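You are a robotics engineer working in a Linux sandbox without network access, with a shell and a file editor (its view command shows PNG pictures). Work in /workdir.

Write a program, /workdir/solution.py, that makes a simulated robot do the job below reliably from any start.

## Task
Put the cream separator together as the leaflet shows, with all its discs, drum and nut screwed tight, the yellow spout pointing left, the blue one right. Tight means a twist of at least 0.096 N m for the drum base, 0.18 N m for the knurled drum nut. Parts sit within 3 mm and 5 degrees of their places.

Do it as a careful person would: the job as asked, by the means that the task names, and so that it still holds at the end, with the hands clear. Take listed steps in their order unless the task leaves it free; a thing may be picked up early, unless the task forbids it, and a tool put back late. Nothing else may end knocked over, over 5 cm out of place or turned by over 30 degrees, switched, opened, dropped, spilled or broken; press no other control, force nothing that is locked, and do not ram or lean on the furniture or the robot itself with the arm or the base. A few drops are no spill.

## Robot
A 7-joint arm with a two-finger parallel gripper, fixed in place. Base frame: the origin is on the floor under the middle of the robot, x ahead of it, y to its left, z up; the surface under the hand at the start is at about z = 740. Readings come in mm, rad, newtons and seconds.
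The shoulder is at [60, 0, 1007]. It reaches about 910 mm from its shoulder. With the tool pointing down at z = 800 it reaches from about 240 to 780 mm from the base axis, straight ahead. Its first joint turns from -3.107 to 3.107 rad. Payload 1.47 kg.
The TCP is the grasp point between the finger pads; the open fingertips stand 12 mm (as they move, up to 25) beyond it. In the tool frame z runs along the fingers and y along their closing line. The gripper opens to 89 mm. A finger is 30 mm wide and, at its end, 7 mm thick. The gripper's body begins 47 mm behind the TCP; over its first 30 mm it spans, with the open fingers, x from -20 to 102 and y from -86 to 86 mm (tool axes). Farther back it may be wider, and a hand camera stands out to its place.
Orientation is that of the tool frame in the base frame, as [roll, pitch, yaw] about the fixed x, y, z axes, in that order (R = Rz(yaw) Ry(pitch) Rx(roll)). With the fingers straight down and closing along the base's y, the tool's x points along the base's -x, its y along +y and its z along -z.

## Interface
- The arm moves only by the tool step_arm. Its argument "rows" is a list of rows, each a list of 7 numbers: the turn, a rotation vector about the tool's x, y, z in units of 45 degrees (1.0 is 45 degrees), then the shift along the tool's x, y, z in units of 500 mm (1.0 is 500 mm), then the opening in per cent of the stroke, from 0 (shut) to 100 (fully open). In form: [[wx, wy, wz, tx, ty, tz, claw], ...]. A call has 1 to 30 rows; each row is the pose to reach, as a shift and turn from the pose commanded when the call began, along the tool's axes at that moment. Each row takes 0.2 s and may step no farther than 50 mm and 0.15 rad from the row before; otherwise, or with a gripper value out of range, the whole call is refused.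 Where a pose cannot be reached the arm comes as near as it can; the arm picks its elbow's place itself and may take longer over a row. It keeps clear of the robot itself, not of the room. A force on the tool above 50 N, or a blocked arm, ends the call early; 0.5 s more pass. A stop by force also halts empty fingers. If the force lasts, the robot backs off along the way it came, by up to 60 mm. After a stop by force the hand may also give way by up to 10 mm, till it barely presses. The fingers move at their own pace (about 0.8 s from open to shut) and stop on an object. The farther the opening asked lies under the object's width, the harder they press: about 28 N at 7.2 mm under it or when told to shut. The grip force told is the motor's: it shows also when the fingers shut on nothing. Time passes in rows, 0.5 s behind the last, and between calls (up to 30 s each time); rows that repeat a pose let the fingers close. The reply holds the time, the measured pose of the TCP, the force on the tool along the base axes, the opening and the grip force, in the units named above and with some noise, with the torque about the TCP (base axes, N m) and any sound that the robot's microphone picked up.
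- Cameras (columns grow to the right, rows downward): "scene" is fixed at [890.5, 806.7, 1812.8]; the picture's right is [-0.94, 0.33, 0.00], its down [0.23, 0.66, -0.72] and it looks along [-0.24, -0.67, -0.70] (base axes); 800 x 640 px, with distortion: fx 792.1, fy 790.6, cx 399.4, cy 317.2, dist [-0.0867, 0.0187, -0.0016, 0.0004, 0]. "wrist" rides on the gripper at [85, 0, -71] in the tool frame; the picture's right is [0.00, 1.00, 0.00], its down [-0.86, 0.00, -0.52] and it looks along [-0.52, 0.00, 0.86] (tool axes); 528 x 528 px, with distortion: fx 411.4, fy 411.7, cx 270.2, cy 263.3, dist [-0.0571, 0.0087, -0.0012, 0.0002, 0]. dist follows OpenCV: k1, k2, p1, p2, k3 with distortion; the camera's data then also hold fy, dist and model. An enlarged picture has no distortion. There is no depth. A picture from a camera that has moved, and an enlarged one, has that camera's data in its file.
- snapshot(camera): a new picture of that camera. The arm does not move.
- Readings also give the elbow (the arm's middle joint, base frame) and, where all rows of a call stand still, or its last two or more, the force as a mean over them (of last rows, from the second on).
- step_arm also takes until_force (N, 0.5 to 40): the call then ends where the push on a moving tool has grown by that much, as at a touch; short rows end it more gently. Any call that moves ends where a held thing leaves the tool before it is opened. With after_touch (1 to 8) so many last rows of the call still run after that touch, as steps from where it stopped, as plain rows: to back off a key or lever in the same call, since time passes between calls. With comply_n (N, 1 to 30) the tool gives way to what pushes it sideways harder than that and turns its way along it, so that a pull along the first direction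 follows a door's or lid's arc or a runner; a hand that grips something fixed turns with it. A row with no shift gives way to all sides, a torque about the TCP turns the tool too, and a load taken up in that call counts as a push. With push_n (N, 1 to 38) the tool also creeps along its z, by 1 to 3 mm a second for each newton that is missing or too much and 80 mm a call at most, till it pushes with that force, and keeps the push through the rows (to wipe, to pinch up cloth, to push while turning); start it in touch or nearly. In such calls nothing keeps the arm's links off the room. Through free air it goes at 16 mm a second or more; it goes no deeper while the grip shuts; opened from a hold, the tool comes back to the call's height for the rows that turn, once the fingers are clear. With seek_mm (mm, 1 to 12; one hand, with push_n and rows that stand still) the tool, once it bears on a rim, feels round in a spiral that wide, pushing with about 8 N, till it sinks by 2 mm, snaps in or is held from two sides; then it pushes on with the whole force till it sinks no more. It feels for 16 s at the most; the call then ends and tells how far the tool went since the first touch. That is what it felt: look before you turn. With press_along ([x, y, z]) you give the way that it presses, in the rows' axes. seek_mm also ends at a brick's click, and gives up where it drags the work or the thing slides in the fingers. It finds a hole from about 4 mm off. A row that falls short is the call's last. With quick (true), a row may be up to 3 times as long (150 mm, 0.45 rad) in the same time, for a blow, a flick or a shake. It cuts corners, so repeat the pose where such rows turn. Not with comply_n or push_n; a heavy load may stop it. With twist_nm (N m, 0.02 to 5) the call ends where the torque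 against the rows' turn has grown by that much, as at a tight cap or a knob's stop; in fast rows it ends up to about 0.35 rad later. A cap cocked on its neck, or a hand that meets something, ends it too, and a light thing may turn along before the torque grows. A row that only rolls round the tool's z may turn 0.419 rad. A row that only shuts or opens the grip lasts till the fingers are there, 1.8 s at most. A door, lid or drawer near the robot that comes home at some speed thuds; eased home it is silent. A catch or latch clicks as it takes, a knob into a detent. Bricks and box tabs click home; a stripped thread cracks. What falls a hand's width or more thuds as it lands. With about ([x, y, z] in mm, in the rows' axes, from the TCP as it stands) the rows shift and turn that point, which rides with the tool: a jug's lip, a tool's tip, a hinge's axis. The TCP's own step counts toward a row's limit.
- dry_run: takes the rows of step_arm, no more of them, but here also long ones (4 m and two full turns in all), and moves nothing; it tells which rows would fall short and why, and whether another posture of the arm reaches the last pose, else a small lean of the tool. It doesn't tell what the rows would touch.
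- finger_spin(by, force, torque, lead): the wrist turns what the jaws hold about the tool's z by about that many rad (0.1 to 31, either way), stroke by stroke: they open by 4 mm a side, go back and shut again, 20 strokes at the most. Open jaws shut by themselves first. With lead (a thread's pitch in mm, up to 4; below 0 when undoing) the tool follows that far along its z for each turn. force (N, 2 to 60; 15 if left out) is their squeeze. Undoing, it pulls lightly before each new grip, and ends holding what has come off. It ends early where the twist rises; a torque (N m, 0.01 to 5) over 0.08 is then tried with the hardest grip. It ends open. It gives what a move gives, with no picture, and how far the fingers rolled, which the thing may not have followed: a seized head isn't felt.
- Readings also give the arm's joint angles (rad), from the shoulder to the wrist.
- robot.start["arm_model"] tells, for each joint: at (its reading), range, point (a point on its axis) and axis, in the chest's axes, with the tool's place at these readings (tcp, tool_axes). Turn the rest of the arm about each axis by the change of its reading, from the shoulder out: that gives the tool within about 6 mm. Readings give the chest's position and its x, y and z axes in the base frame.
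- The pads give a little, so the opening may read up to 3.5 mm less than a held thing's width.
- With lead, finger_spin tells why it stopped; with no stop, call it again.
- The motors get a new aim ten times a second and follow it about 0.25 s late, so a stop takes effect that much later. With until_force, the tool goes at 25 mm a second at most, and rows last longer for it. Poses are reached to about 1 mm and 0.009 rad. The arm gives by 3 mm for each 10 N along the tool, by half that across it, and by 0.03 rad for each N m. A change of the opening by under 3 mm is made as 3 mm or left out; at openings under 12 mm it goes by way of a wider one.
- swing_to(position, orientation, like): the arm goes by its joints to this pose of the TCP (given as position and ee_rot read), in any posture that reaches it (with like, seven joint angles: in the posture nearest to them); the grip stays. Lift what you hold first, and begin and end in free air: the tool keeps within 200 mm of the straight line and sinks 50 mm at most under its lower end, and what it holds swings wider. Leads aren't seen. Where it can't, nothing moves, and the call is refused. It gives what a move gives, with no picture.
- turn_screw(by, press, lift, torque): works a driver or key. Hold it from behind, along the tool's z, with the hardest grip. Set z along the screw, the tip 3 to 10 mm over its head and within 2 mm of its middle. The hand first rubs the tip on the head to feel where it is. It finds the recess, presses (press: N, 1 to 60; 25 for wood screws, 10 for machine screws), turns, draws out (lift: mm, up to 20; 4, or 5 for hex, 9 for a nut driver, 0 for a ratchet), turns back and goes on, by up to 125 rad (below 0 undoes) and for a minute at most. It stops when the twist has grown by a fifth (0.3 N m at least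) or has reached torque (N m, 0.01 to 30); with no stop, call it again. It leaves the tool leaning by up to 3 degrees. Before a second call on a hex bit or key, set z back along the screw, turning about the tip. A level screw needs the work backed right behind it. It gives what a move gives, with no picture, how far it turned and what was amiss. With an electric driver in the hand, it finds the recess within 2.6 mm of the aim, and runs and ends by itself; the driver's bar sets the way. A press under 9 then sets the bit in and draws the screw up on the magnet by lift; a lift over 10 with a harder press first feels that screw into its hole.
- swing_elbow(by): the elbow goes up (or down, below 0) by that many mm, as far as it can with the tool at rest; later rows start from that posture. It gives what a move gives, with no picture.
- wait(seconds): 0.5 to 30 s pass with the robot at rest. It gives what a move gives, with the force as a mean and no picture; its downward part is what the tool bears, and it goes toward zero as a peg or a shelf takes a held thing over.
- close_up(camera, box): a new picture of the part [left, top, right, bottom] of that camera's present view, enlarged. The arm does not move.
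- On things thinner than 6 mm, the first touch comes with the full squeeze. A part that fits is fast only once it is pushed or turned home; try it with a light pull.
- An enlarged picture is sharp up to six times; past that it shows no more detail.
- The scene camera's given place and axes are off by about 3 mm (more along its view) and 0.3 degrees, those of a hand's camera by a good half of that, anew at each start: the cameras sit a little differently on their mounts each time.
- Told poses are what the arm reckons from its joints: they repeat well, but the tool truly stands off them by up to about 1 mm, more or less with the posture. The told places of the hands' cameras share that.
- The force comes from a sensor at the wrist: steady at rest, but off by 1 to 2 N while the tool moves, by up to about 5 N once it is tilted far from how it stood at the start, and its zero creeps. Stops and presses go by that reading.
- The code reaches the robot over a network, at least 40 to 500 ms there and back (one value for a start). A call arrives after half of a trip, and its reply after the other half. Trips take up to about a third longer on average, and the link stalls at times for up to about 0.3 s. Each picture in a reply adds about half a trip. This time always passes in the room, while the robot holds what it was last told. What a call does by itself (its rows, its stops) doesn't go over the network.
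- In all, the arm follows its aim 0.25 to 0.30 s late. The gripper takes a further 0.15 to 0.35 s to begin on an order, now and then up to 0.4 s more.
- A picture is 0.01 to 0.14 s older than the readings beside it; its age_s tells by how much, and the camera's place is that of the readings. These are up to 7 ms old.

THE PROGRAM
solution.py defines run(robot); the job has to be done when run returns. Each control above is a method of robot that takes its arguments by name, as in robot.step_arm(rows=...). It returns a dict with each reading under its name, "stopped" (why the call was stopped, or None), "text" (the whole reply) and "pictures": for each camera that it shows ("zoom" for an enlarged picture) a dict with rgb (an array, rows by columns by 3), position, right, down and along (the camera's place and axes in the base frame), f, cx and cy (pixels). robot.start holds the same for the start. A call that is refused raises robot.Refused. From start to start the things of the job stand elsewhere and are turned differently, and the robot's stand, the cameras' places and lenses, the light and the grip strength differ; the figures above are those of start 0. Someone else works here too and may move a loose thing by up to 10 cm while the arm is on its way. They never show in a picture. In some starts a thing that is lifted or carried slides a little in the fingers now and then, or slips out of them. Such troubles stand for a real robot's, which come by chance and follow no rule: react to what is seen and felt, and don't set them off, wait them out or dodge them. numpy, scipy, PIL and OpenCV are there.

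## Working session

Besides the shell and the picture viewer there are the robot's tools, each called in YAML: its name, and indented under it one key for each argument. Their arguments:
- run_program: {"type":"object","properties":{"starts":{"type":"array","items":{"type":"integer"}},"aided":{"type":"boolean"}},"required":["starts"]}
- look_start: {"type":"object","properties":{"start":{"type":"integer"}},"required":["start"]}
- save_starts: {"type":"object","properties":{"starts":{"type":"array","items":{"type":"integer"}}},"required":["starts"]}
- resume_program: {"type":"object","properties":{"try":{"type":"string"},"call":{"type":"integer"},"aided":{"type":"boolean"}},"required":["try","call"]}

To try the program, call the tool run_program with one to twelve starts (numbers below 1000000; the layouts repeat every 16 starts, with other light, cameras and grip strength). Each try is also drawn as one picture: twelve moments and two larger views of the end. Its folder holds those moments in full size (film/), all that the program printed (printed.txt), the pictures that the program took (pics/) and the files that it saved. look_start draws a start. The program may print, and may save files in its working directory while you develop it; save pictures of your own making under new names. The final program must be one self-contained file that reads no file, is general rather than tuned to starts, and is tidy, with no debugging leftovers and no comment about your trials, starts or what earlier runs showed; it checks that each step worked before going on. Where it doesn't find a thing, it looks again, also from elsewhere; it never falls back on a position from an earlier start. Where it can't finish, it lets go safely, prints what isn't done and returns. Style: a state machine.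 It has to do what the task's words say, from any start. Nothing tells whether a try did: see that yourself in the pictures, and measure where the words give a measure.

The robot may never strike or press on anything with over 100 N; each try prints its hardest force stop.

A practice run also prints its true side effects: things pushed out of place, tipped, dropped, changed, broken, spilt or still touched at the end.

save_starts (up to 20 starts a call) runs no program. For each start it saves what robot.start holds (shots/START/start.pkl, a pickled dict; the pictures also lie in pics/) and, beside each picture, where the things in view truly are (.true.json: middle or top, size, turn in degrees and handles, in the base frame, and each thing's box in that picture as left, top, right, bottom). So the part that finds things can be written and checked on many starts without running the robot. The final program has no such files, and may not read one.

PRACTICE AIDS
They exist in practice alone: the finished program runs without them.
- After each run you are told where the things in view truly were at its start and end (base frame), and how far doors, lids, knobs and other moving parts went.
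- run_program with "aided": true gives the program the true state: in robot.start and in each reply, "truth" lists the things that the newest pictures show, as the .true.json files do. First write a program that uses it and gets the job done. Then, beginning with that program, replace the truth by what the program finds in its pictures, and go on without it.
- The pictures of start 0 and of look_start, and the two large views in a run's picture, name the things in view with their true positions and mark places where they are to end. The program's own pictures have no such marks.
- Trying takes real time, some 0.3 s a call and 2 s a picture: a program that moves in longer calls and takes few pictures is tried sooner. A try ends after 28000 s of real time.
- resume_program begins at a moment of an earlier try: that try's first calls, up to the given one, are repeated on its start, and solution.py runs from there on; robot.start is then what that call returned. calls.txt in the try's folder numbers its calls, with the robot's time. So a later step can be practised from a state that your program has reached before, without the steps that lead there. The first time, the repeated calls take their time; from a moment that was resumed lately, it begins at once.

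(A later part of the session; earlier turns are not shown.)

run_program:
  starts: [95,96,97,98,99,100,101,102,103,104,105,106]
  aided: false

```text
start 95: the program ran to its end; ended at 1328 s after 767 calls; force stops 0; side effects: none; picture: runs/039_start95/film.png
truly, at the start (base frame, mm): rubber ring middle [344.0, -172.0, 751.0], turned -88.0 degrees; disc cone middle [519.0, 113.0, 773.0], turned -89.0 degrees; separator disc middle [305.0, 208.0, 752.0], turned -154.0 degrees; separator disc middle [275.0, 325.0, 752.0], turned 134.0 degrees; separator disc middle [327.0, 447.0, 752.0], turned -18.0 degrees; separator disc middle [446.0, 217.0, 752.0], turned -12.0 degrees; separator disc middle [370.0, 334.0, 752.0], turned -99.0 degrees; separator disc middle [533.0, 466.0, 752.0], turned -146.0 degrees; separator disc middle [542.0, 204.0, 752.0], turned 74.0 degrees; brass disc middle [588.0, 361.0, 758.0], turned -122.0 degrees; drum cover middle [334.0, -59.0, 778.0], turned 22.0 degrees; milk spout middle [488.0, -228.0, 764.0], turned -82.0 degrees; cream spout middle [679.0, -229.0, 760.0], turned -94.0 degrees; float chamber middle [434.0, -461.0, 767.0], turned 97.0 degrees; float middle [257.0, -301.0, 754.0], turned -140.0 degrees; separator bowl middle [797.0, 229.0, 791.0], turned 49.0 degrees
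truly, at the end (base frame, mm): milk spout middle [499.0, -50.0, 869.0], turned -90.0 degrees; cream spout middle [497.0, 30.0, 907.0], turned 90.0 degrees; float chamber middle [498.0, -10.0, 948.0], turned 143.0 degrees; separator bowl middle [498.0, -11.0, 1019.0], turned 4.0 degrees; milk tap middle [499.0, -11.0, 1036.0], turned -45.0 degrees
steel disc: it does not sit in its place
The separator is put together.

start 96: the program ran to its end; ended at 1390 s after 816 calls; force stops 0; side effects: none; picture: runs/039_start96/film.png
truly, at the start (base frame, mm): rubber ring middle [193.0, -267.0, 752.0], turned -135.0 degrees; disc cone middle [331.0, -177.0, 773.0], turned -128.0 degrees; separator disc middle [456.0, 42.0, 752.0], turned -145.0 degrees; separator disc middle [536.0, 87.0, 752.0], turned -138.0 degrees; separator disc middle [670.0, 223.0, 752.0], turned -102.0 degrees; separator disc middle [485.0, -184.0, 752.0], turned -97.0 degrees; separator disc middle [687.0, 18.0, 752.0], turned -36.0 degrees; separator disc middle [814.0, 75.0, 752.0], turned -81.0 degrees; separator disc middle [557.0, -59.0, 752.0], turned 8.0 degrees; brass disc middle [829.0, -69.0, 758.0], turned -132.0 degrees; drum cover middle [546.0, -385.0, 778.0], turned 102.0 degrees; milk spout middle [246.0, -440.0, 764.0], turned -139.0 degrees; cream spout middle [407.0, -558.0, 760.0], turned -148.0 degrees; float chamber middle [-7.0, -539.0, 767.0], turned -7.0 degrees; float middle [51.0, -396.0, 754.0], turned -148.0 degrees; separator bowl middle [785.0, -238.0, 791.0], turned 44.0 degrees
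truly, at the end (base frame, mm): milk spout middle [388.0, -317.0, 869.0], turned -136.0 degrees; cream spout middle [444.0, -260.0, 907.0], turned 45.0 degrees; float chamber middle [416.0, -289.0, 948.0], turned 53.0 degrees; separator bowl middle [416.0, -288.0, 1019.0], turned 42.0 degrees; milk tap middle [416.0, -288.0, 1036.0], turned -90.0 degrees
steel disc: it is no longer where it was seen
steel disc: it does not show on the fingers
steel disc: it does not sit in its place
The separator is put together.

start 97: the program ran to its end; ended at 1337 s after 752 calls; force stops 0; side effects: none; picture: runs/039_start97/film.png
truly, at the start (base frame, mm): rubber ring middle [434.0, -336.0, 742.0], turned -125.0 degrees; disc cone middle [411.0, -51.0, 773.0], turned -145.0 degrees; separator disc middle [404.0, 158.0, 752.0], turned 126.0 degrees; separator disc middle [394.0, 264.0, 752.0], turned 68.0 degrees; separator disc middle [425.0, 408.0, 752.0], turned -179.0 degrees; separator disc middle [537.0, 161.0, 752.0], turned -92.0 degrees; separator disc middle [533.0, 268.0, 752.0], turned -76.0 degrees; separator disc middle [553.0, 412.0, 752.0], turned 146.0 degrees; separator disc middle [521.0, 33.0, 752.0], turned -115.0 degrees; brass disc middle [632.0, 220.0, 758.0], turned -173.0 degrees; drum cover middle [452.0, -154.0, 778.0], turned -92.0 degrees; milk spout middle [596.0, -335.0, 764.0], turned -100.0 degrees; cream spout middle [775.0, -336.0, 760.0], turned -96.0 degrees; float chamber middle [393.0, -581.0, 767.0], turned 108.0 degrees; float middle [539.0, -625.0, 754.0], turned 88.0 degrees; separator bowl middle [728.0, 60.0, 791.0], turned 1.0 degrees
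truly, at the end (base frame, mm): milk spout middle [598.0, -150.0, 869.0], turned -90.0 degrees; cream spout middle [598.0, -70.0, 907.0], turned 90.0 degrees; float chamber middle [598.0, -111.0, 948.0], turned 153.0 degrees; separator bowl middle [598.0, -110.0, 1019.0], turned -12.0 degrees; milk tap middle [599.0, -111.0, 1036.0], turned -60.0 degrees
steel disc: it does not sit in its place
float chamber: it is no longer where it was seen
The separator is put together.

start 98: the program ran to its end; ended at 1359 s after 775 calls; force stops 0; side effects: none; picture: runs/039_start98/film.png
truly, at the start (base frame, mm): rubber ring middle [425.0, -114.0, 752.0], turned -95.0 degrees; disc cone middle [546.0, 159.0, 773.0], turned -58.0 degrees; separator disc middle [422.0, 308.0, 752.0], turned 21.0 degrees; separator disc middle [428.0, 417.0, 752.0], turned -15.0 degrees; separator disc middle [405.0, 533.0, 752.0], turned 69.0 degrees; separator disc middle [516.0, 319.0, 752.0], turned -82.0 degrees; separator disc middle [556.0, 439.0, 752.0], turned -112.0 degrees; separator disc middle [594.0, 590.0, 752.0], turned 59.0 degrees; separator disc middle [640.0, 193.0, 752.0], turned 1.0 degrees; brass disc middle [656.0, 379.0, 758.0], turned -161.0 degrees; drum cover middle [426.0, -13.0, 778.0], turned 13.0 degrees; milk spout middle [588.0, -162.0, 764.0], turned -95.0 degrees; cream spout middle [769.0, -204.0, 760.0], turned -95.0 degrees; float chamber middle [460.0, -462.0, 767.0], turned -170.0 degrees; float middle [432.0, -321.0, 754.0], turned -108.0 degrees; separator bowl middle [844.0, 309.0, 791.0], turned -171.0 degrees
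truly, at the end (base frame, mm): milk spout middle [598.0, 0.0, 869.0], turned -90.0 degrees; cream spout middle [598.0, 80.0, 907.0], turned 90.0 degrees; float chamber middle [598.0, 40.0, 948.0], turned -124.0 degrees; separator bowl middle [598.0, 41.0, 1019.0], turned 132.0 degrees; milk tap middle [597.0, 41.0, 1036.0], turned -56.0 degrees
steel disc: it does not sit in its place
The separator is put together.

start 99: the program ran to its end; ended at 1078 s after 709 calls; force stops 0; side effects: cs ring on the floor; picture: runs/039_start99/film.png
truly, at the start (base frame, mm): rubber ring middle [390.0, -117.0, 752.0], turned -90.0 degrees; disc cone middle [380.0, 132.0, 773.0], turned 163.0 degrees; separator disc middle [333.0, 317.0, 752.0], turned 163.0 degrees; separator disc middle [332.0, 402.0, 752.0], turned 91.0 degrees; separator disc middle [376.0, 507.0, 752.0], turned 18.0 degrees; separator disc middle [499.0, 167.0, 752.0], turned -121.0 degrees; separator disc middle [435.0, 306.0, 752.0], turned 37.0 degrees; separator disc middle [500.0, 500.0, 752.0], turned 17.0 degrees; separator disc middle [553.0, 267.0, 752.0], turned -97.0 degrees; brass disc middle [540.0, 384.0, 758.0], turned -93.0 degrees; drum cover middle [688.0, 80.0, 778.0], turned 163.0 degrees; milk spout middle [536.0, -246.0, 764.0], turned -87.0 degrees; cream spout middle [707.0, -234.0, 760.0], turned -92.0 degrees; float chamber middle [440.0, -473.0, 767.0], turned -163.0 degrees; float middle [357.0, -299.0, 754.0], turned -100.0 degrees; separator bowl middle [753.0, 320.0, 791.0], turned 43.0 degrees
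truly, at the end (base frame, mm): disc cone middle [380.0, 132.0, 773.0], turned 163.0 degrees; separator disc middle [333.0, 317.0, 752.0], turned 163.0 degrees; separator disc middle [332.0, 402.0, 752.0], turned 91.0 degrees; separator disc middle [376.0, 507.0, 752.0], turned 18.0 degrees; separator disc middle [499.0, 167.0, 752.0], turned -121.0 degrees; separator disc middle [435.0, 306.0, 752.0], turned 37.0 degrees; separator disc middle [500.0, 500.0, 752.0], turned 17.0 degrees; separator disc middle [553.0, 267.0, 752.0], turned -97.0 degrees; brass disc middle [540.0, 384.0, 758.0], turned -93.0 degrees; drum cover middle [688.0, 80.0, 778.0], turned 163.0 degrees; milk spout middle [536.0, -246.0, 764.0], turned -87.0 degrees; cream spout middle [707.0, -234.0, 760.0], turned -92.0 degrees; float chamber middle [440.0, -473.0, 767.0], turned -163.0 degrees; float middle [357.0, -299.0, 754.0], turned -100.0 degrees; separator bowl middle [753.0, 320.0, 791.0], turned 43.0 degrees; milk tap middle [598.0, -405.0, 805.0], turned -90.0 degrees
rubber ring: stopped in row 15: the held thing left the tool; the commanded pose is now the measured one
rubber ring: it is not in the fingers
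rubber ring: it does not sit in its place
rubber ring: it does not sit in its place
rubber ring: it does not sit in its place
rubber ring: it is not on the table
rubber ring: it does not sit in its place
rubber ring: it does not sit in its place
rubber ring: it does not sit in its place
rubber ring: it is not on the table
rubber ring: it does not sit in its place
rubber ring: it does not sit in its place
rubber ring: it does not sit in its place
rubber ring: it is not on the table
rubber ring: it does not sit in its place
Not done: rubber ring, disc cone, steel disc, steel disc, steel disc, steel disc, steel disc, steel disc, steel disc, brass disc, drum cover, drum nut, blue spout, yellow spout, float chamber, float, bowl, milk tap

start 100: the program ran to its end; ended at 1313 s after 767 calls; force stops 0; side effects: none; picture: runs/039_start100/film.png
truly, at the start (base frame, mm): rubber ring middle [398.0, -85.0, 748.0], turned -107.0 degrees; disc cone middle [460.0, 228.0, 773.0], turned -121.0 degrees; separator disc middle [341.0, 343.0, 752.0], turned -87.0 degrees; separator disc middle [375.0, 485.0, 752.0], turned 67.0 degrees; separator disc middle [339.0, 630.0, 752.0], turned 55.0 degrees; separator disc middle [468.0, 349.0, 752.0], turned -99.0 degrees; separator disc middle [506.0, 444.0, 752.0], turned 41.0 degrees; separator disc middle [560.0, 593.0, 752.0], turned 117.0 degrees; separator disc middle [596.0, 320.0, 752.0], turned -102.0 degrees; brass disc middle [617.0, 495.0, 758.0], turned 80.0 degrees; drum cover middle [368.0, 72.0, 778.0], turned -42.0 degrees; milk spout middle [547.0, -159.0, 764.0], turned -90.0 degrees; cream spout middle [717.0, -184.0, 760.0], turned 102.0 degrees; float chamber middle [421.0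, -389.0, 767.0], turned 145.0 degrees; float middle [332.0, -230.0, 754.0], turned -88.0 degrees; separator bowl middle [713.0, 146.0, 791.0], turned -97.0 degrees
truly, at the end (base frame, mm): milk spout middle [549.0, 49.0, 869.0], turned -90.0 degrees; cream spout middle [548.0, 131.0, 907.0], turned 90.0 degrees; float chamber middle [548.0, 90.0, 948.0], turned -154.0 degrees; separator bowl middle [548.0, 89.0, 1019.0], turned -101.0 degrees; milk tap middle [549.0, 89.0, 1036.0], turned -45.0 degrees
steel disc: it does not sit in its place
yellow spout: stopped in row 11: the held thing left the tool; the commanded pose is now the measured one
yellow spout: it is not in the fingers
The separator is put together.

start 101: the program ran to its end; ended at 1255 s after 713 calls; force stops 0; side effects: none; picture: runs/039_start101/film.png
truly, at the start (base frame, mm): rubber ring middle [298.0, -161.0, 748.0], turned -104.0 degrees; disc cone middle [339.0, -1.0, 773.0], turned 112.0 degrees; separator disc middle [286.0, 237.0, 752.0], turned -96.0 degrees; separator disc middle [286.0, 365.0, 752.0], turned 80.0 degrees; separator disc middle [353.0, 508.0, 752.0], turned 173.0 degrees; separator disc middle [429.0, 278.0, 752.0], turned -115.0 degrees; separator disc middle [386.0, 379.0, 752.0], turned -131.0 degrees; separator disc middle [520.0, 472.0, 752.0], turned -125.0 degrees; separator disc middle [542.0, 251.0, 752.0], turned 123.0 degrees; brass disc middle [533.0, 361.0, 758.0], turned -104.0 degrees; drum cover middle [501.0, 142.0, 778.0], turned -92.0 degrees; milk spout middle [483.0, -239.0, 764.0], turned -79.0 degrees; cream spout middle [650.0, -235.0, 760.0], turned -89.0 degrees; float chamber middle [419.0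, -453.0, 767.0], turned -179.0 degrees; float middle [298.0, -374.0, 754.0], turned 174.0 degrees; separator bowl middle [746.0, 253.0, 791.0], turned 65.0 degrees
truly, at the end (base frame, mm): milk spout middle [498.0, -50.0, 869.0], turned -90.0 degrees; cream spout middle [497.0, 30.0, 907.0], turned 90.0 degrees; float chamber middle [498.0, -10.0, 948.0], turned -134.0 degrees; separator bowl middle [498.0, -10.0, 1019.0], turned 35.0 degrees; milk tap middle [499.0, -9.0, 1036.0], turned -56.0 degrees
The separator is put together.

start 102: the program ran to its end; ended at 1387 s after 768 calls; force stops 0; side effects: none; picture: runs/039_start102/film.png
truly, at the start (base frame, mm): rubber ring middle [341.0, -168.0, 752.0], turned -91.0 degrees; disc cone middle [283.0, 39.0, 773.0], turned -101.0 degrees; separator disc middle [314.0, 157.0, 752.0], turned -51.0 degrees; separator disc middle [303.0, 288.0, 752.0], turned -11.0 degrees; separator disc middle [306.0, 389.0, 752.0], turned -80.0 degrees; separator disc middle [418.0, 257.0, 752.0], turned -82.0 degrees; separator disc middle [417.0, 351.0, 752.0], turned 26.0 degrees; separator disc middle [467.0, 464.0, 752.0], turned -122.0 degrees; separator disc middle [596.0, 131.0, 752.0], turned -116.0 degrees; brass disc middle [553.0, 357.0, 758.0], turned 28.0 degrees; drum cover middle [326.0, -71.0, 778.0], turned -84.0 degrees; milk spout middle [473.0, -223.0, 764.0], turned -95.0 degrees; cream spout middle [653.0, -319.0, 760.0], turned -94.0 degrees; float chamber middle [425.0, -459.0, 767.0], turned -154.0 degrees; float middle [265.0, -427.0, 754.0], turned 150.0 degrees; separator bowl middle [794.0, 174.0, 791.0], turned -144.0 degrees
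truly, at the end (base frame, mm): milk spout middle [498.0, -50.0, 869.0], turned -91.0 degrees; cream spout middle [497.0, 30.0, 907.0], turned 90.0 degrees; float chamber middle [499.0, -10.0, 948.0], turned -110.0 degrees; separator bowl middle [499.0, -10.0, 1019.0], turned -176.0 degrees; milk tap middle [500.0, -10.0, 1036.0], turned -45.0 degrees
steel disc: it does not sit in its place
The separator is put together.

start 103: the program ran to its end; ended at 1228 s after 729 calls; force stops 0; side effects: none; picture: runs/039_start103/film.png
truly, at the start (base frame, mm): rubber ring middle [370.0, -116.0, 752.0], turned -92.0 degrees; disc cone middle [378.0, 90.0, 773.0], turned -90.0 degrees; separator disc middle [343.0, 268.0, 752.0], turned -88.0 degrees; separator disc middle [325.0, 370.0, 752.0], turned 23.0 degrees; separator disc middle [349.0, 502.0, 752.0], turned -95.0 degrees; separator disc middle [455.0, 284.0, 752.0], turned -87.0 degrees; separator disc middle [442.0, 414.0, 752.0], turned 165.0 degrees; separator disc middle [605.0, 580.0, 752.0], turned 34.0 degrees; separator disc middle [563.0, 182.0, 752.0], turned -163.0 degrees; brass disc middle [557.0, 403.0, 758.0], turned 167.0 degrees; drum cover middle [353.0, -5.0, 778.0], turned 153.0 degrees; milk spout middle [529.0, -179.0, 764.0], turned -108.0 degrees; cream spout middle [729.0, -121.0, 760.0], turned 101.0 degrees; float chamber middle [361.0, -508.0, 767.0], turned 86.0 degrees; float middle [393.0, -351.0, 754.0], turned -86.0 degrees; separator bowl middle [762.0, 289.0, 791.0], turned 73.0 degrees
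truly, at the end (base frame, mm): milk spout middle [549.0, 0.0, 869.0], turned -90.0 degrees; cream spout middle [549.0, 80.0, 907.0], turned 90.0 degrees; float chamber middle [548.0, 40.0, 948.0], turned 146.0 degrees; separator bowl middle [549.0, 40.0, 1019.0], turned 41.0 degrees; milk tap middle [549.0, 41.0, 1036.0], turned -60.0 degrees
steel disc: it does not sit in its place
The separator is put together.

start 104: the program ran to its end; ended at 1665 s after 770 calls; force stops 0; side effects: none; picture: runs/039_start104/film.png
truly, at the start (base frame, mm): rubber ring middle [376.0, -73.0, 752.0], turned -92.0 degrees; disc cone middle [369.0, 250.0, 773.0], turned 3.0 degrees; separator disc middle [369.0, 356.0, 752.0], turned -90.0 degrees; separator disc middle [346.0, 486.0, 752.0], turned -128.0 degrees; separator disc middle [343.0, 634.0, 752.0], turned -126.0 degrees; separator disc middle [452.0, 323.0, 752.0], turned -82.0 degrees; separator disc middle [451.0, 419.0, 752.0], turned -95.0 degrees; separator disc middle [478.0, 577.0, 752.0], turned 27.0 degrees; separator disc middle [581.0, 338.0, 752.0], turned -71.0 degrees; brass disc middle [648.0, 468.0, 758.0], turned 56.0 degrees; drum cover middle [357.0, 38.0, 778.0], turned -27.0 degrees; milk spout middle [524.0, -172.0, 764.0], turned -89.0 degrees; cream spout middle [709.0, -137.0, 760.0], turned -104.0 degrees; float chamber middle [423.0, -422.0, 767.0], turned 167.0 degrees; float middle [400.0, -242.0, 754.0], turned -177.0 degrees; separator bowl middle [742.0, 300.0, 791.0], turned -92.0 degrees
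truly, at the end (base frame, mm): milk spout middle [548.0, 50.0, 869.0], turned -90.0 degrees; cream spout middle [548.0, 130.0, 907.0], turned 90.0 degrees; float chamber middle [548.0, 90.0, 948.0], turned -133.0 degrees; separator bowl middle [548.0, 90.0, 1019.0], turned -121.0 degrees; milk tap middle [548.0, 90.0, 1036.0], turned -45.0 degrees
The separator is put together.

start 105: the program ran to its end; ended at 1275 s after 755 calls; force stops 0; side effects: none; picture: runs/039_start105/film.png
truly, at the start (base frame, mm): rubber ring middle [349.0, -159.0, 748.0], turned -101.0 degrees; disc cone middle [624.0, 106.0, 773.0], turned -84.0 degrees; separator disc middle [411.0, 243.0, 752.0], turned -90.0 degrees; separator disc middle [347.0, 335.0, 752.0], turned -84.0 degrees; separator disc middle [348.0, 458.0, 752.0], turned 45.0 degrees; separator disc middle [530.0, 246.0, 752.0], turned -174.0 degrees; separator disc middle [460.0, 334.0, 752.0], turned -100.0 degrees; separator disc middle [516.0, 430.0, 752.0], turned -170.0 degrees; separator disc middle [622.0, 210.0, 752.0], turned -9.0 degrees; brass disc middle [637.0, 333.0, 758.0], turned 97.0 degrees; drum cover middle [387.0, -48.0, 778.0], turned 64.0 degrees; milk spout middle [537.0, -282.0, 764.0], turned -87.0 degrees; cream spout middle [709.0, -265.0, 760.0], turned -96.0 degrees; float chamber middle [444.0, -513.0, 767.0], turned 49.0 degrees; float middle [411.0, -364.0, 754.0], turned 66.0 degrees; separator bowl middle [845.0, 210.0, 791.0], turned 92.0 degrees
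truly, at the end (base frame, mm): milk spout middle [549.0, -51.0, 869.0], turned -90.0 degrees; cream spout middle [548.0, 30.0, 907.0], turned 90.0 degrees; float chamber middle [549.0, -10.0, 948.0], turned 109.0 degrees; separator bowl middle [549.0, -11.0, 1019.0], turned 17.0 degrees; milk tap middle [549.0, -11.0, 1036.0], turned -45.0 degrees
drum base: it is no longer where it was seen
The separator is put together.

start 106: the program ran to its end; ended at 1399 s after 745 calls; force stops 0; side effects: none; picture: runs/039_start106/film.png
truly, at the start (base frame, mm): rubber ring middle [341.0, -223.0, 752.0], turned -85.0 degrees; disc cone middle [505.0, 113.0, 773.0], turned 88.0 degrees; separator disc middle [371.0, 115.0, 752.0], turned -98.0 degrees; separator disc middle [312.0, 249.0, 752.0], turned 63.0 degrees; separator disc middle [357.0, 381.0, 752.0], turned -90.0 degrees; separator disc middle [408.0, 198.0, 752.0], turned -90.0 degrees; separator disc middle [505.0, 326.0, 752.0], turned 166.0 degrees; separator disc middle [321.0, 493.0, 752.0], turned 73.0 degrees; separator disc middle [501.0, 213.0, 752.0], turned -4.0 degrees; brass disc middle [601.0, 324.0, 758.0], turned 135.0 degrees; drum cover middle [303.0, -117.0, 778.0], turned -84.0 degrees; milk spout middle [477.0, -322.0, 764.0], turned -90.0 degrees; cream spout middle [676.0, -167.0, 760.0], turned 88.0 degrees; float chamber middle [420.0, -610.0, 767.0], turned -12.0 degrees; float middle [321.0, -407.0, 754.0], turned -89.0 degrees; separator bowl middle [665.0, 74.0, 791.0], turned -95.0 degrees
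truly, at the end (base frame, mm): milk spout middle [500.0, -101.0, 869.0], turned -90.0 degrees; cream spout middle [498.0, -21.0, 907.0], turned 91.0 degrees; float chamber middle [499.0, -61.0, 948.0], turned 33.0 degrees; separator bowl middle [499.0, -61.0, 1019.0], turned -127.0 degrees; milk tap middle [500.0, -61.0, 1036.0], turned -60.0 degrees
bowl: it is no longer where it was seen
The separator is put together.
```

View /workdir/runs/039_start99/film.png

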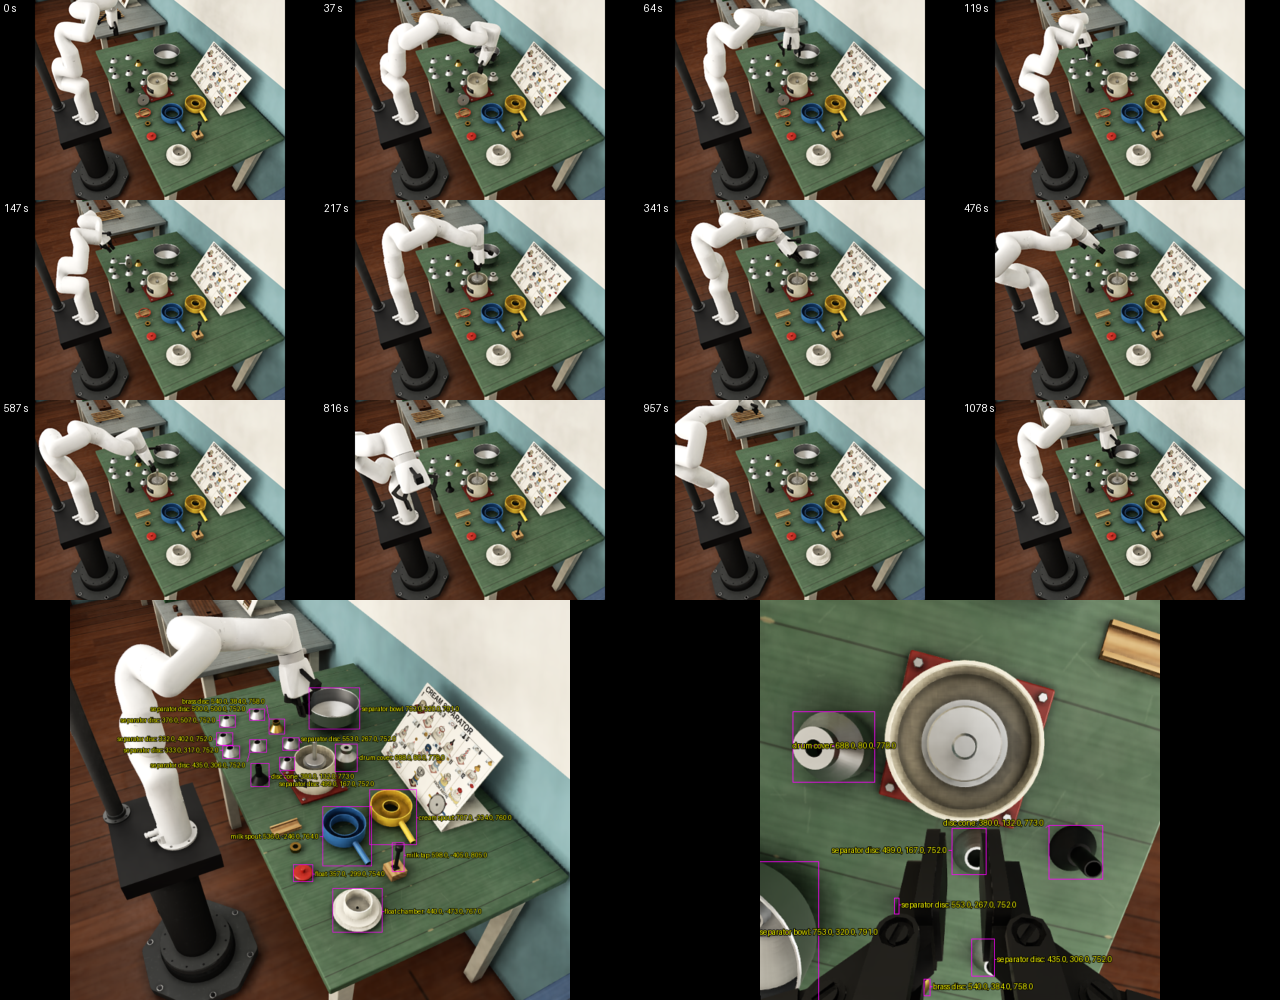

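```bash
cd /workdir && ls runs/039_start99 && ls runs/039_start99/pics | wc -l && sed -n 1,200p runs/039_start99/calls.txt | cut -c1-220
```

```text
calls.txt
film
film.png
pics
printed.txt
solution.py
302
1 3.5 s swing_to
2 3.6 s dry_run
3 6.2 s step_arm
4 7.2 s wait
5 7.3 s snapshot
6 7.5 s dry_run
7 10.2 s step_arm
8 11.3 s wait
9 11.3 s snapshot
10 11.5 s dry_run
11 14.3 s step_arm
12 15.3 s wait
13 15.4 s snapshot
14 15.6 s dry_run
15 18.3 s step_arm
16 19.4 s wait
17 19.5 s snapshot
18 19.6 s dry_run
19 22.4 s step_arm
20 23.4 s wait
21 23.5 s snapshot
22 23.7 s dry_run
23 26.4 s step_arm
24 27.5 s wait
25 27.6 s snapshot
26 28.6 s dry_run
27 30.4 s step_arm
28 32.1 s swing_to
29 32.2 s dry_run
30 37.4 s step_arm
31 38.5 s wait
32 38.5 s snapshot
33 38.8 s dry_run
34 42.1 s step_arm
35 43.2 s wait
36 43.3 s snapshot
37 43.5 s dry_run
38 46.3 s step_arm
39 47.3 s wait
40 47.4 s snapshot
41 47.6 s dry_run
42 50.6 s step_arm
43 51.7 s wait
44 51.7 s snapshot
45 52.0 s dry_run
46 54.9 s step_arm
47 56.0 s wait
48 56.1 s snapshot
49 56.3 s dry_run
50 59.1 s step_arm
51 60.1 s wait
52 60.2 s snapshot
53 60.5 s dry_run
54 63.8 s step_arm
55 64.9 s wait
56 64.9 s snapshot
57 65.2 s dry_run
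58 71.1 s step_arm
59 72.5 s step_arm
60 74.3 s step_arm
61 75.9 s step_arm
62 91.9 s dry_run
63 94.1 s dry_run
64 96.8 s step_arm
65 97.9 s wait
66 98.0 s snapshot
67 98.3 s dry_run
68 100.9 s step_arm
69 102.0 s wait
70 102.0 s snapshot
71 103.3 s step_arm
72 105.8 s step_arm
73 106.9 s wait
74 107.0 s snapshot
75 108.9 s step_arm
76 110.7 s step_arm
77 111.7 s wait
78 111.8 s snapshot
79 114.0 s dry_run
80 119.4 s step_arm
81 120.5 s wait
82 120.6 s snapshot
83 124.2 s step_arm
84 125.8 s step_arm
85 127.6 s step_arm
86 127.7 s dry_run
87 131.5 s step_arm
88 132.6 s wait
89 132.6 s snapshot
90 132.8 s dry_run
91 135.0 s step_arm
92 136.0 s wait
93 136.1 s snapshot
94 139.6 s dry_run
95 140.4 s dry_run
96 145.9 s step_arm
97 146.9 s wait
98 147.0 s snapshot
99 147.4 s dry_run
100 150.0 s step_arm
101 151.1 s wait
102 151.2 s snapshot
103 152.8 s step_arm
104 157.6 s step_arm
105 158.7 s wait
106 158.7 s snapshot
107 160.8 s step_arm
108 162.7 s step_arm
109 163.8 s wait
110 163.9 s snapshot
111 164.6 s dry_run
112 170.7 s step_arm
113 171.8 s wait
114 171.8 s snapshot
115 175.4 s step_arm
116 177.0 s step_arm
117 178.8 s step_arm
118 178.9 s dry_run
119 183.5 s step_arm
120 184.5 s wait
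121 184.6 s snapshot
122 184.7 s dry_run
123 186.7 s step_arm
124 187.8 s wait
125 187.8 s snapshot
126 189.1 s dry_run
127 189.2 s dry_run
128 192.8 s step_arm
129 193.9 s wait
130 193.9 s snapshot
131 194.2 s dry_run
132 196.2 s step_arm
133 197.2 s wait
134 197.3 s snapshot
135 198.4 s step_arm
136 201.0 s step_arm
137 202.1 s wait
138 202.1 s snapshot
139 204.1 s step_arm
140 205.8 s step_arm
141 206.9 s wait
142 206.9 s snapshot
143 207.2 s dry_run
144 211.4 s step_arm
145 212.4 s wait
146 212.5 s snapshot
147 213.6 s step_arm
148 214.5 s step_arm
149 215.9 s step_arm
150 216.9 s step_arm
151 219.3 s step_arm
152 220.9 s step_arm
153 221.9 s step_arm
154 222.8 s step_arm
155 284.0 s finger_spin
156 285.0 s step_arm
157 305.1 s finger_spin
158 306.7 s step_arm
159 308.4 s step_arm
160 308.6 s dry_run
161 311.6 s step_arm
162 312.7 s wait
163 312.7 s snapshot
164 313.4 s dry_run
165 313.7 s dry_run
166 319.3 s step_arm
167 320.4 s wait
168 320.4 s snapshot
169 320.7 s dry_run
170 323.9 s step_arm
171 324.9 s wait
172 325.0 s snapshot
173 326.1 s step_arm
174 327.7 s step_arm
175 328.7 s wait
176 328.8 s snapshot
177 330.7 s step_arm
178 332.5 s step_arm
179 333.5 s wait
180 333.6 s snapshot
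181 333.9 s dry_run
182 337.2 s step_arm
183 338.5 s step_arm
184 339.6 s wait
185 339.6 s snapshot
186 341.3 s step_arm
187 343.0 s step_arm
188 343.3 s dry_run
189 347.3 s step_arm
190 348.3 s wait
191 348.4 s snapshot
192 348.6 s dry_run
193 352.4 s step_arm
194 353.5 s wait
195 353.5 s snapshot
196 353.9 s dry_run
197 358.5 s step_arm
198 360.9 s step_arm
199 361.9 s wait
200 362.0 s snapshot
```

```bash
cd /workdir && wc -l src/* && sed -n 1,480p src/d_job.py
```

```text
  378 src/a_geom.py
  475 src/b_vision.py
  347 src/c_arm.py
  808 src/d_job.py
 2008 total


# ---------------------------------------------------------------- the leaflet

SLANT = math.pi / 4
DISC_PITCH = 4.15


class Grip:
    """How the fingers take a part.

    height: of the lowest fingertip over the part's underside.
    width, opening: the gap when holding, and on the way in and out.
    radius, roll: where a wall is pinched off the axis, and how far it leans out.
    tilts: how far the hand may lean.
    stem: where along its axis the part is taken when it lies on its side.
    plate: where along its axis it has a plate by which to move it if the stem is hemmed in.
    """

    def __init__(self, height, width, opening, radius=0.0, roll=0.0,
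                 tilts=(0, 0.25, 0.5, SLANT), stem=None, plate=None):
        self.height, self.width, self.opening = height, width, opening
        self.radius, self.roll, self.tilts = radius, roll, tilts
        self.stem, self.plate = stem, plate
        self.inside = opening < width
        self.reach = finger_reach(width)

    def standing_holds(self, shape):
        """Tool poses in the frame of a standing part, each with its cost."""
        for yaw, tilt, side in itertools.product(np.radians(np.arange(0, 360, 15)), self.tilts,
                                                 (1, -1) if self.radius else (1,)):
            out = side * downward(yaw)[:, 1]
            if shape.keyed and out[0] > 0.8:
                continue
            turn = rot(np.cross(UP, out) * self.roll) @ downward(yaw, tilt)
            along = FINGER_HALF_WIDTH * tilt / SLANT
            height = self.height + (FINGER_HALF_WIDTH - along) * math.sin(tilt)
            pipe_unseen = shape.keyed and (out[0] < -0.1 or math.cos(yaw) < 0.5)
            yield (2.5 * tilt + 0.6 * pipe_unseen,
                   pose(turn, self.radius * out + height * UP - turn @ [-along, 0, self.reach]))

    def stem_holds(self, place):
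        """Tool poses in the frame of a lying part, leaning toward its top and to a side."""
        middle, yaw = apply(place, self.stem * UP), heading(place[:3, 2])
        for tilt, roll in itertools.product((SLANT, 0.6, 0.4, 0.2, 0),
                                            (0, 0.14, -0.14, 0.28, -0.28)):
            aside = rot(roll * place[:3, 2])
            low = (FINGER_HALF_WIDTH * math.sin(tilt)
                   + (self.opening / 2 + 7) * abs(math.tan(roll)))
            tip = middle + max(-12, TABLE + 3 + low - middle[2]) * aside[:, 2]
            for turn in (aside @ downward(yaw + math.pi, tilt), aside @ downward(yaw, -tilt)):
                yield (6 * (SLANT - tilt) + 2 * abs(roll),
                       inverse(place) @ pose(turn, tip - self.reach * turn[:, 2]))

    def plate_holds(self, place):
        """Tool poses in the frame of a lying part that pinch the upper edge of its plate."""
        for roll, radius, side in itertools.product(np.linspace(-0.8, 0.8, 9), (17, 23), (1, -1)):
            out = level(heading(place[2, :2]) + roll)
            turn = np.c_[np.cross(side * UP, -out), side * UP, -out]
            yield (6 + radius / 20 + abs(roll),
                   pose(turn, (radius + self.reach) * out + self.plate * UP))

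    def holds(self, shape, place):
        if lean(place) < 1:
            return self.standing_holds(shape)
        return [*self.stem_holds(place), *(self.plate_holds(place) if self.plate else ())]


class Step:
    """A part's turn in the leaflet.  Heights are those of its underside over the table.

    seat: its height when in place.
    entered: the height under which it has found its way in.
    push: the force with which it is set on.
    yaw: where its pipe points, from straight behind the housing.
    torque: the twist that screws it tight.
    press: for a part that slides the last of its way alone, how the open fingers press it.
    play: how far off the axis it may sit, if that has to be checked from above.
    """

    def __init__(self, shape, grip, seat, entered, push=7.0, yaw=None, torque=None,
                 press=None, play=None):
        self.shape, self.grip, self.seat, self.entered = shape, grip, seat, entered
        self.push, self.yaw, self.torque, self.press, self.play = push, yaw, torque, press, play


STEPS = [
    Step(BASE, Grip(72, 16.2, 36, stem=58, plate=7.2), 90, 99, push=5, torque=0.14),
    Step(RING, Grip(-1.5, 4.5, 14, radius=35.2, tilts=(SLANT,)), 98, 111, push=3,
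         press=Grip(4, 68, 68, tilts=(SLANT,)), play=1.4),
    Step(CONE, Grip(38, 22.2, 42, stem=45), 104.7, 187, push=10),
    *(Step(DISC, Grip(20.2, 13, 0, tilts=(SLANT,)), 109 + DISC_PITCH * count, 174, push=2.5,
           press=Grip(21, 36, 36, tilts=(0,))) for count in range(7)),
    Step(BRASS, Grip(25, 28.9, 48, stem=29), 138, 144),
    Step(COVER, Grip(63.5, 40.6, 60, stem=69), 102, 115),
    Step(NUT, Grip(2.5, 32.6, 50, stem=6.3), 178.2, 193, push=5, torque=0.26),
    Step(BLUE, Grip(35, 5, 14, radius=64), 105.3, 108.5, push=4, yaw=-math.pi / 2),
    Step(YELLOW, Grip(24, 5, 16, radius=64), 146.8, 150, push=4, yaw=math.pi / 2),
    Step(CHAMBER, Grip(38, 74.8, STROKE), 181.3, 184.5, push=4),
    Step(FLOAT, Grip(14, 13.2, 24), 198.7, 203, push=3, play=2.0),
    Step(BOWL, Grip(70, 6, 24, radius=93.8, roll=0.15), 228.2, 231.5, push=4),
    Step(TAP, Grip(103.1, 22, 42, stem=106.5), 233.9, 252, push=8),
]

# Camera height, radius and azimuths for looking over the whole table.
LOOKOUT = 620.0
SURVEYS = [(440, np.radians([-75, -45, -15, 15, 45, 75])),
           (330, np.radians([-90, -60, -30, 0, 30, 60, 90])),
           (520, np.radians([-82, -60, -37, -15, 7, 30, 52, 75]))]

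# Swivel, tilt and sideways offset of the views that calibrate the camera.
CALIBRATION = [(2.2, 0.2, -40), (1.3, SLANT, 40), (0.7, 0.3, 0), (0.0, -0.1, 0),
               (-0.7, 0.3, 0), (-1.3, SLANT, -40), (-2.2, 0.2, 40)]

# Shifts by which a part that rests on a rim is tried again.
FEELS = [np.zeros(3)] + [radius * level(radius + 1.26 * 2 * count)
                         for radius in (1.2, 2.4) for count in range(5)]

MAX_SETBACKS = 14


def cheapest(options, count, limit=math.inf):
    """The best few of some (cost, thing) options that cost less than a limit."""
    options = sorted(options, key=lambda option: option[0])
    return [thing for cost, thing in options[:count] if cost < limit]


# ---------------------------------------------------------------- the job

class Job:
    """The state machine.  Each state is a method that returns the next one."""

    def __init__(self, robot):
        self.arm = Arm(robot)
        self.steps = list(STEPS)
        self.stack, self.loose = [], []
        self.overview = []
        self.backdrop = None
        self.place = self.origin = self.hold = None
        self.held = self.tight = False
        self.failed_grips, self.setbacks, self.presses, self.attempts = [], 0, 0, 0

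    def run(self):
        state = self.survey
        while state:
            try:
                state = state()
            except (Setback, self.arm.robot.Refused) as reason:
                print(f"{self.step.shape.name}: {reason}")
                self.setbacks += 1
                state = None if state == self.give_up else self.recover
            if self.setbacks > MAX_SETBACKS:
                state, self.setbacks = self.give_up, 0

    # ------------------------------------------------------------ what is known

    @property
    def step(self):
        return self.steps[0] if self.steps else STEPS[-1]

    @property
    def housing(self):
        return self.stack[0][1]

    @property
    def others(self):
        return self.stack + self.loose

    @property
    def stack_top(self):
        return max((place[2, 3] + shape.top for shape, place in self.stack), default=TABLE)

    @property
    def viewing_distance(self):
        return max(190, 2.4 * self.step.shape.radius + 60) + self.step.shape.top / 2

    def seat(self, yaw=0.0):
        """Where the present part belongs; yaw turns a part that may point any way."""
        step = self.step
        return self.housing @ pose(rot((step.yaw or yaw) * UP), step.seat * UP)

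    def room(self, *things):
        return Room(self.arm.linkage, [*self.others, *things], self.backdrop)

    def carried(self, hold=None):
        """Points on the hand, and on the present part if the hand has it."""
        if hold is None:
            return tool_points(self.arm.opening)
        return np.vstack([tool_points(self.step.grip.width),
                          apply(inverse(hold), self.step.shape.hull)])

    def bare(self, points):
        """The share of some spots of the table that were seen uncovered."""
        points = points * [1, 1, 0] + TABLE * UP
        seen = [(view, view.project(points)) for view in self.overview]
        return np.any([(view.colour("table", pixels) > 0.4) & view.inside(pixels)
                       for view, pixels in seen], 0).mean()

    def take_stock(self, views):
        """Forgets the loose parts that some views miss, and finds those not yet known."""
        for thing in list(self.loose):
            rest = [other for other in self.others if other is not thing]
            near = [view for view in views if view.outline(*thing, rest)[3] > 0.7]
            if near and refine(near, *thing, looseness(*thing), rest).support < 0.4:
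                self.loose = [other for other in self.loose if other is not thing]
        shapes = [step.shape for step in self.steps]
        for finder, sought in ((standing_fits, shapes),
                               (lying_fits, [shape for shape in shapes if shape.rolls])):
            missing = Counter(sought) - Counter(shape for shape, _ in self.loose)
            self.loose += detect(views, missing, self.housing[2, 3], self.others, finder)
        depths = [apply(inverse(self.housing) @ place, shape.hull)[:, 0].max()
                  for shape, place in self.others]
        if self.backdrop is not None:
            depths.append((inverse(self.housing) @ self.backdrop)[0, 3])
        self.backdrop = self.housing @ pose(None, [max(200, *depths), 0, 0])

    # ------------------------------------------------------------ getting about

    def travel(self, goal, *things):
        """Goes to a pose by the first clear way that the arm can follow."""
        carried = self.carried(self.hold if self.held else None)
        for legs in self.room(*things).routes(self.arm.aim, goal, carried, not self.held):
            if self.arm.reaches(legs):
                return self.arm.follow(legs, 36.0 if self.held else 42.0)
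        raise Setback("there is no clear way")

    def viewpoint(self, turn, point, distance):
        """A tool pose from which a point shows clear of the fingers."""
        sight = self.arm.mount[:3, 3] + distance * np.array([-0.36, 0, 0.933])
        return pose(turn, point - turn @ sight)

    def lookout(self, radius, way, height=LOOKOUT):
        """A tool pose with the camera high over the table, looking down."""
        turn, height = downward(way, 0.68), max(TABLE + height, self.stack_top + 190)
        return pose(turn, around(radius, way, height) - turn @ self.arm.mount[:3, 3])

    def look_round(self, radius, ways, height=LOOKOUT):
        self.arm.opening = STROKE
        views = []
        for way in ways[::-1] if azimuth(self.arm.tool[:3, 3]) > 0 else ways:
            try:
                self.travel(self.lookout(radius, way, height))
            except Setback:
                self.unwind(way)
            views.append(self.arm.look())
        return views

    def unwind(self, way):
        """Brings the arm to a plain posture, high over the table near an azimuth."""
        arm = self.arm
        if self.stack:
            try:
                self.travel(self.lookout(460, azimuth(arm.tool[:3, 3])))
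            except Setback:
                arm.rise(TABLE + 450 - arm.tool[2, 3], 42.0)
        if not any(arm.swing(self.lookout(460, way + aside))
                   for aside in (0, 0.3, -0.3, 0.7, -0.7, 1.2, -1.2)):
            raise Setback("the arm cannot swing round")

    def straighten(self):
        if self.arm.wound_up:
            self.unwind(azimuth(self.housing[:3, 3]))

    def back_off(self):
        """Opens the fingers and draws them straight up."""
        self.held = False
        self.arm.grip(self.step.grip.opening)
        self.arm.rise(45)

    # ------------------------------------------------------------ planning

    def hover(self, tool):
        """A pose from which to view the part before a grasp, as far off as the arm reaches."""
        middle = apply(self.place, self.step.shape.top / 2 * UP)
        near, far = self.over(tool), self.viewpoint(tool[:3, :3], middle, self.viewing_distance)
        poses = (between(near, far, share) for share in np.arange(1, 0, -0.1))
        return next((hover for hover in poses if headroom(hover) > 15), near)

    def over(self, tool):
        """The tool straight above a grasp, its fingertips just over the part."""
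        top = apply(self.place, self.step.shape.hull)[:, 2].max()
        return raised(tool, top + 12 - apply(tool, self.carried())[:, 2].min())

    def seatable(self, hold):
        """Whether the part can go onto the stack as it is held."""
        return lean(hold) > math.pi - (0.15 if self.step.torque else 1.05)

    def seats(self, room, hold):
        """The part's poses on the stack that suit the arm, the best first."""
        yaws = [0.0] if self.step.yaw else np.radians(np.arange(0, 360, 15))
        swivel = bearing(self.place @ hold)[3]
        return cheapest(((room.strain(seat @ hold, HAND_POINTS)
                          + 0.2 * abs(bearing(seat @ hold)[3] - swivel), seat)
                         for seat in map(self.seat, yaws)), 10)

    def free_spots(self, room):
        """Spots of the table with room for the present part, the nearest first."""
        way, patch = azimuth(self.housing[:3, 3]), grid(self.step.shape.radius + 12, 8)
        spots = [around(radius, way + off, self.housing[2, 3])
                 for radius in range(320, 680, 35) for off in np.arange(-1.2, 1.21, 0.08)]
        spots = [spot for spot in spots
                 if room.lift(spot + patch, 9) <= 0 and self.bare(spot + patch) > 0.95]
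        spots.sort(key=lambda spot: norm(spot - self.place[:3, 3]))
        return spots[:36:min(3, 1 + len(spots) // 14)]

    def stands(self, room, hold):
        """Poses in which the part stands: where it stood before, or on free spots of the
        table, first those that are upright."""
        if self.held and lean(self.origin) < 0.1 and apart(self.origin, self.housing) > 100:
            yield self.origin
        spots, radius = self.free_spots(room), self.step.shape.radius
        tipping = unit(np.cross(hold[:3, 2], -UP))
        carried = tool_points(self.step.grip.opening)
        for askew in (0.0, 0.25, 0.5):
            places = [pose(rot(yaw * UP) @ rot(askew * tipping),
                           spot + radius * math.sin(askew) * UP)
                      for spot in spots for yaw in np.radians(np.arange(0, 360, 30))]
            yield from cheapest(((room.strain(place @ hold, carried)
                                  + apart(place, self.place) / 300, place)
                                 for place in places), 8, 6.0)

    def beds(self, room, hold):
        """Poses in which a part that is held by its plate lies with its stem free."""
        shape, grip, options = self.step.shape, self.step.grip, []
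        carried = np.vstack([tool_points(grip.opening), self.carried(hold)])
        for spot, yaw in itertools.product(self.free_spots(room), np.radians(range(0, 360, 20))):
            place = shape.lying(spot, yaw)
            onward = min(room.strain(place @ other, tool_points(grip.opening))
                         for _, other in itertools.islice(grip.stem_holds(place), 2))
            for roll in (-0.6, -0.3, 0, 0.3, 0.6) if onward < math.inf else ():
                rolled = place @ pose(rot((math.pi + roll - heading(hold[:3, 3])) * UP))
                options.append((room.strain(rolled @ hold, carried) + 2 * onward
                                + apart(place, self.place) / 300, rolled))
        return cheapest(options, 12)

    def rests(self, room, hold):
        """Poses in which to leave the part on the table."""
        return self.beds(room, hold) if abs(hold[2, 1]) > 0.9 else self.stands(room, hold)

    def destination(self, room, start, hold, places):
        """The first of some places to which the part can be carried, or None."""
        for place in places(room, hold):
            if any(room.routes(start, raised(place @ hold, 30), self.carried(hold), False)):
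                return place
        return None

    def grasp_cost(self, room, hold, carried):
        step, tool = self.step, self.place @ hold
        cost = room.strain(tool, carried) + 6 * abs(tool[2, 1])
        if cost == math.inf:
            return cost
        points = apply(tool, carried)
        low = points[points[:, 2] < TABLE + 11]
        if len(low):
            cost += 5 * (1 - self.bare(low)) + (low[:, 2].min() < TABLE)
        if not self.seatable(hold):
            cost += 10
        elif step.yaw:
            cost += room.strain(self.seat() @ hold, HAND_POINTS)
        return cost + 3 * sum(norm(rotvec(turn.T @ tool[:3, :3])) < 0.5
                              for turn in self.failed_grips)

    def plan(self):
        """The best hold on the present part with which the arm can go all the way."""
        shape, grip = self.step.shape, self.step.grip
        room, full = self.room(), self.room((shape, self.place))
        carried = self.carried()
        options = [(cost + self.grasp_cost(room, hold, carried), hold)
                   for cost, hold in grip.holds(shape, self.place)]
        for hold in cheapest(options, 40):
            tool = self.place @ hold
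            hover, over = self.hover(tool), self.over(tool)
            ways = itertools.product(full.routes(self.arm.aim, hover, carried),
                                     itertools.islice(full.routes(hover, over, carried), 1))
            if not any(self.arm.reaches([*to, *down, [over, tool]]) for to, down in ways):
                continue
            places = self.seats if self.seatable(hold) else self.rests
            if self.destination(room, raised(tool, 30), hold, places) is not None:
                return hold
        raise Setback("the hand finds no room to take it")

    # ------------------------------------------------------------ measuring

    def sight(self, reach):
        """Measures the present part where it rests, or sees that it is still there if
        the fingers hide much of it."""
        shape, view = self.step.shape, self.arm.look()
        loose = looseness(shape, self.place)
        fit = refine([view], shape, self.place, loose, self.others)
        if fit.shown < 0.6:
            if fit.shown > 0.15 and fit.support < 0.3:
                raise Setback("it is no longer where it was seen")
            return
        moved = locate(view, shape, self.place, grid(reach, 1.0), loose, self.others)
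        if moved.support > fit.support - 0.1:
            fit = moved
        if fit.support < 0.72:
            fit = prop_up(view, fit, self.others)
        if fit.support < 0.4 or view.colour_match(shape, fit.place, self.others) < 0.3:
            raise Setback("it is no longer where it was seen")
        self.place = fit.place

    def sight_held(self, view):
        """Measures the part in the fingers; tells whether it can go onto the stack so."""
        shape, grip = self.step.shape, self.step.grip
        expected = view.tool @ inverse(self.hold)
        if abs(self.arm.gap - grip.width) > 3.5:
            self.held, self.place = False, expected
            raise Setback("it is not in the fingers")
        aimed = aim_pipe(view, shape, expected, ()) if shape.pipe else None
        if aimed is not None and not differ(aimed, expected, math.inf, 0.25):
            expected = aimed
        yaw = 0.03 if shape.keyed else 0.0
        fit = refine([view], shape, expected, spread(1.0, 0.7, 0.015, yaw))
        if grip.inside and fit.support < 0.35:
            self.held, self.place = False, expected
            raise Setback("it does not show on the fingers")
        if not grip.inside and fit.support < 0.7:
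            pad, axis = apply(view.tool, [0, 0, grip.reach - 8]), view.tool[:3, 1]
            most = 0.3 if self.seatable(self.hold) else 1.9
            swung = [turned(expected, swing * axis, pad) for swing in np.arange(-most, most, 0.05)]
            slid = spun(view, shape, swung, grid(5, 1.0, np.arange(-10, 3, 1.5)), ())
            slid = refine([view], shape, slid, spread(3, 3, 0.1, 3 * yaw))
            if slid.support > max(0.55, fit.support + 0.08):
                fit = slid
        measured = grip.inside or fit.support > 0.45
        if measured:
            self.hold = inverse(fit.place) @ view.tool
        return self.seatable(self.hold) and (measured or self.setbacks > 5)

    def stack_shift(self, view, place):
        """How far from its known place the stack shows in a view, past the present part."""
        index = max(k for k, (shape, _) in enumerate(self.stack) if shape.wide)
        shape, known = self.stack[index]
        loose, others = spread(0.8, 0.4, 0), [(self.step.shape, place), *self.stack[index + 1:]]
        near = refine([view], shape.body, known, loose, others)
        wide = locate(view, shape.body, known, grid(3, 0.5), loose, others)
        fit = wide if wide.shown > 0.35 or wide.support > near.support + 0.15 else near
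        return (fit.place[:3, 3] - known[:3, 3]) * fit.good

    def check_poses(self):
        """Tool poses that show the present part on the stack from several sides."""
        shape, seat = self.step.shape, self.seat()
        way, room = azimuth(seat[:3, 3]), self.room((shape, seat))
        middle = apply(seat, max(shape.top / 2, self.stack_top - 55 - seat[2, 3]) * UP)
        best_tilt, options = 0.35 if self.step.play else -0.35, []
        for swivel, tilt in itertools.product(np.arange(-2.1, 2.2, 0.7), (-0.35, 0, 0.35, 0.7)):
            tool = self.viewpoint(downward(way + swivel, tilt), middle, self.viewing_distance)
            end_on = abs(level(way + swivel) @ seat[:3, 0]) if shape.pipe else 0
            options.append((room.strain(tool, tool_points(STROKE)) + 4 * abs(tilt - best_tilt)
                            + 2 * end_on
                            + 0.4 * abs(swivel - bearing(self.arm.tool)[3]), tool))
        poses = []
        for tool in cheapest(options, 20, 7.5):
            if all(differ(tool, other, math.inf, 1.0) for other in poses):
                poses.append(tool)
        return poses[:3]

    def count_discs(self, view, seat):
        """How many more discs than known lie on the stack, by the height of the top one."""
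        under = [thing for thing in self.stack if thing[0] is not DISC]
        fit = locate(view, DISC, seat, grid(0, 1, np.arange(-9, 28, 0.5)),
                     spread(0.3, 0.4, 0.004), under)
        count = round((fit.place[2, 3] - seat[2, 3]) / DISC_PITCH) + 1
        away = (sum(step.shape is DISC for step in self.steps)
                - sum(shape is DISC for shape, _ in self.loose))
        return count if fit.support > 0.6 and 0 < count <= away else 0

    def sight_seated(self, view):
        """What a view shows on the stack: how many of the coming steps are done, and
        else the pose of the present part if it sits amiss."""
        step, shape = self.step, self.step.shape
        shift = self.stack_shift(view, self.seat())
        seat = shifted(self.seat(), shift)
        if shape is DISC:
            return self.count_discs(view, seat), None
        start = aim_pipe(view, shape, seat, self.stack) if shape.pipe else seat
        if start is None:
            return 0, None
        seated = locate(view, shape, start, grid(1.5, 0.5),
```

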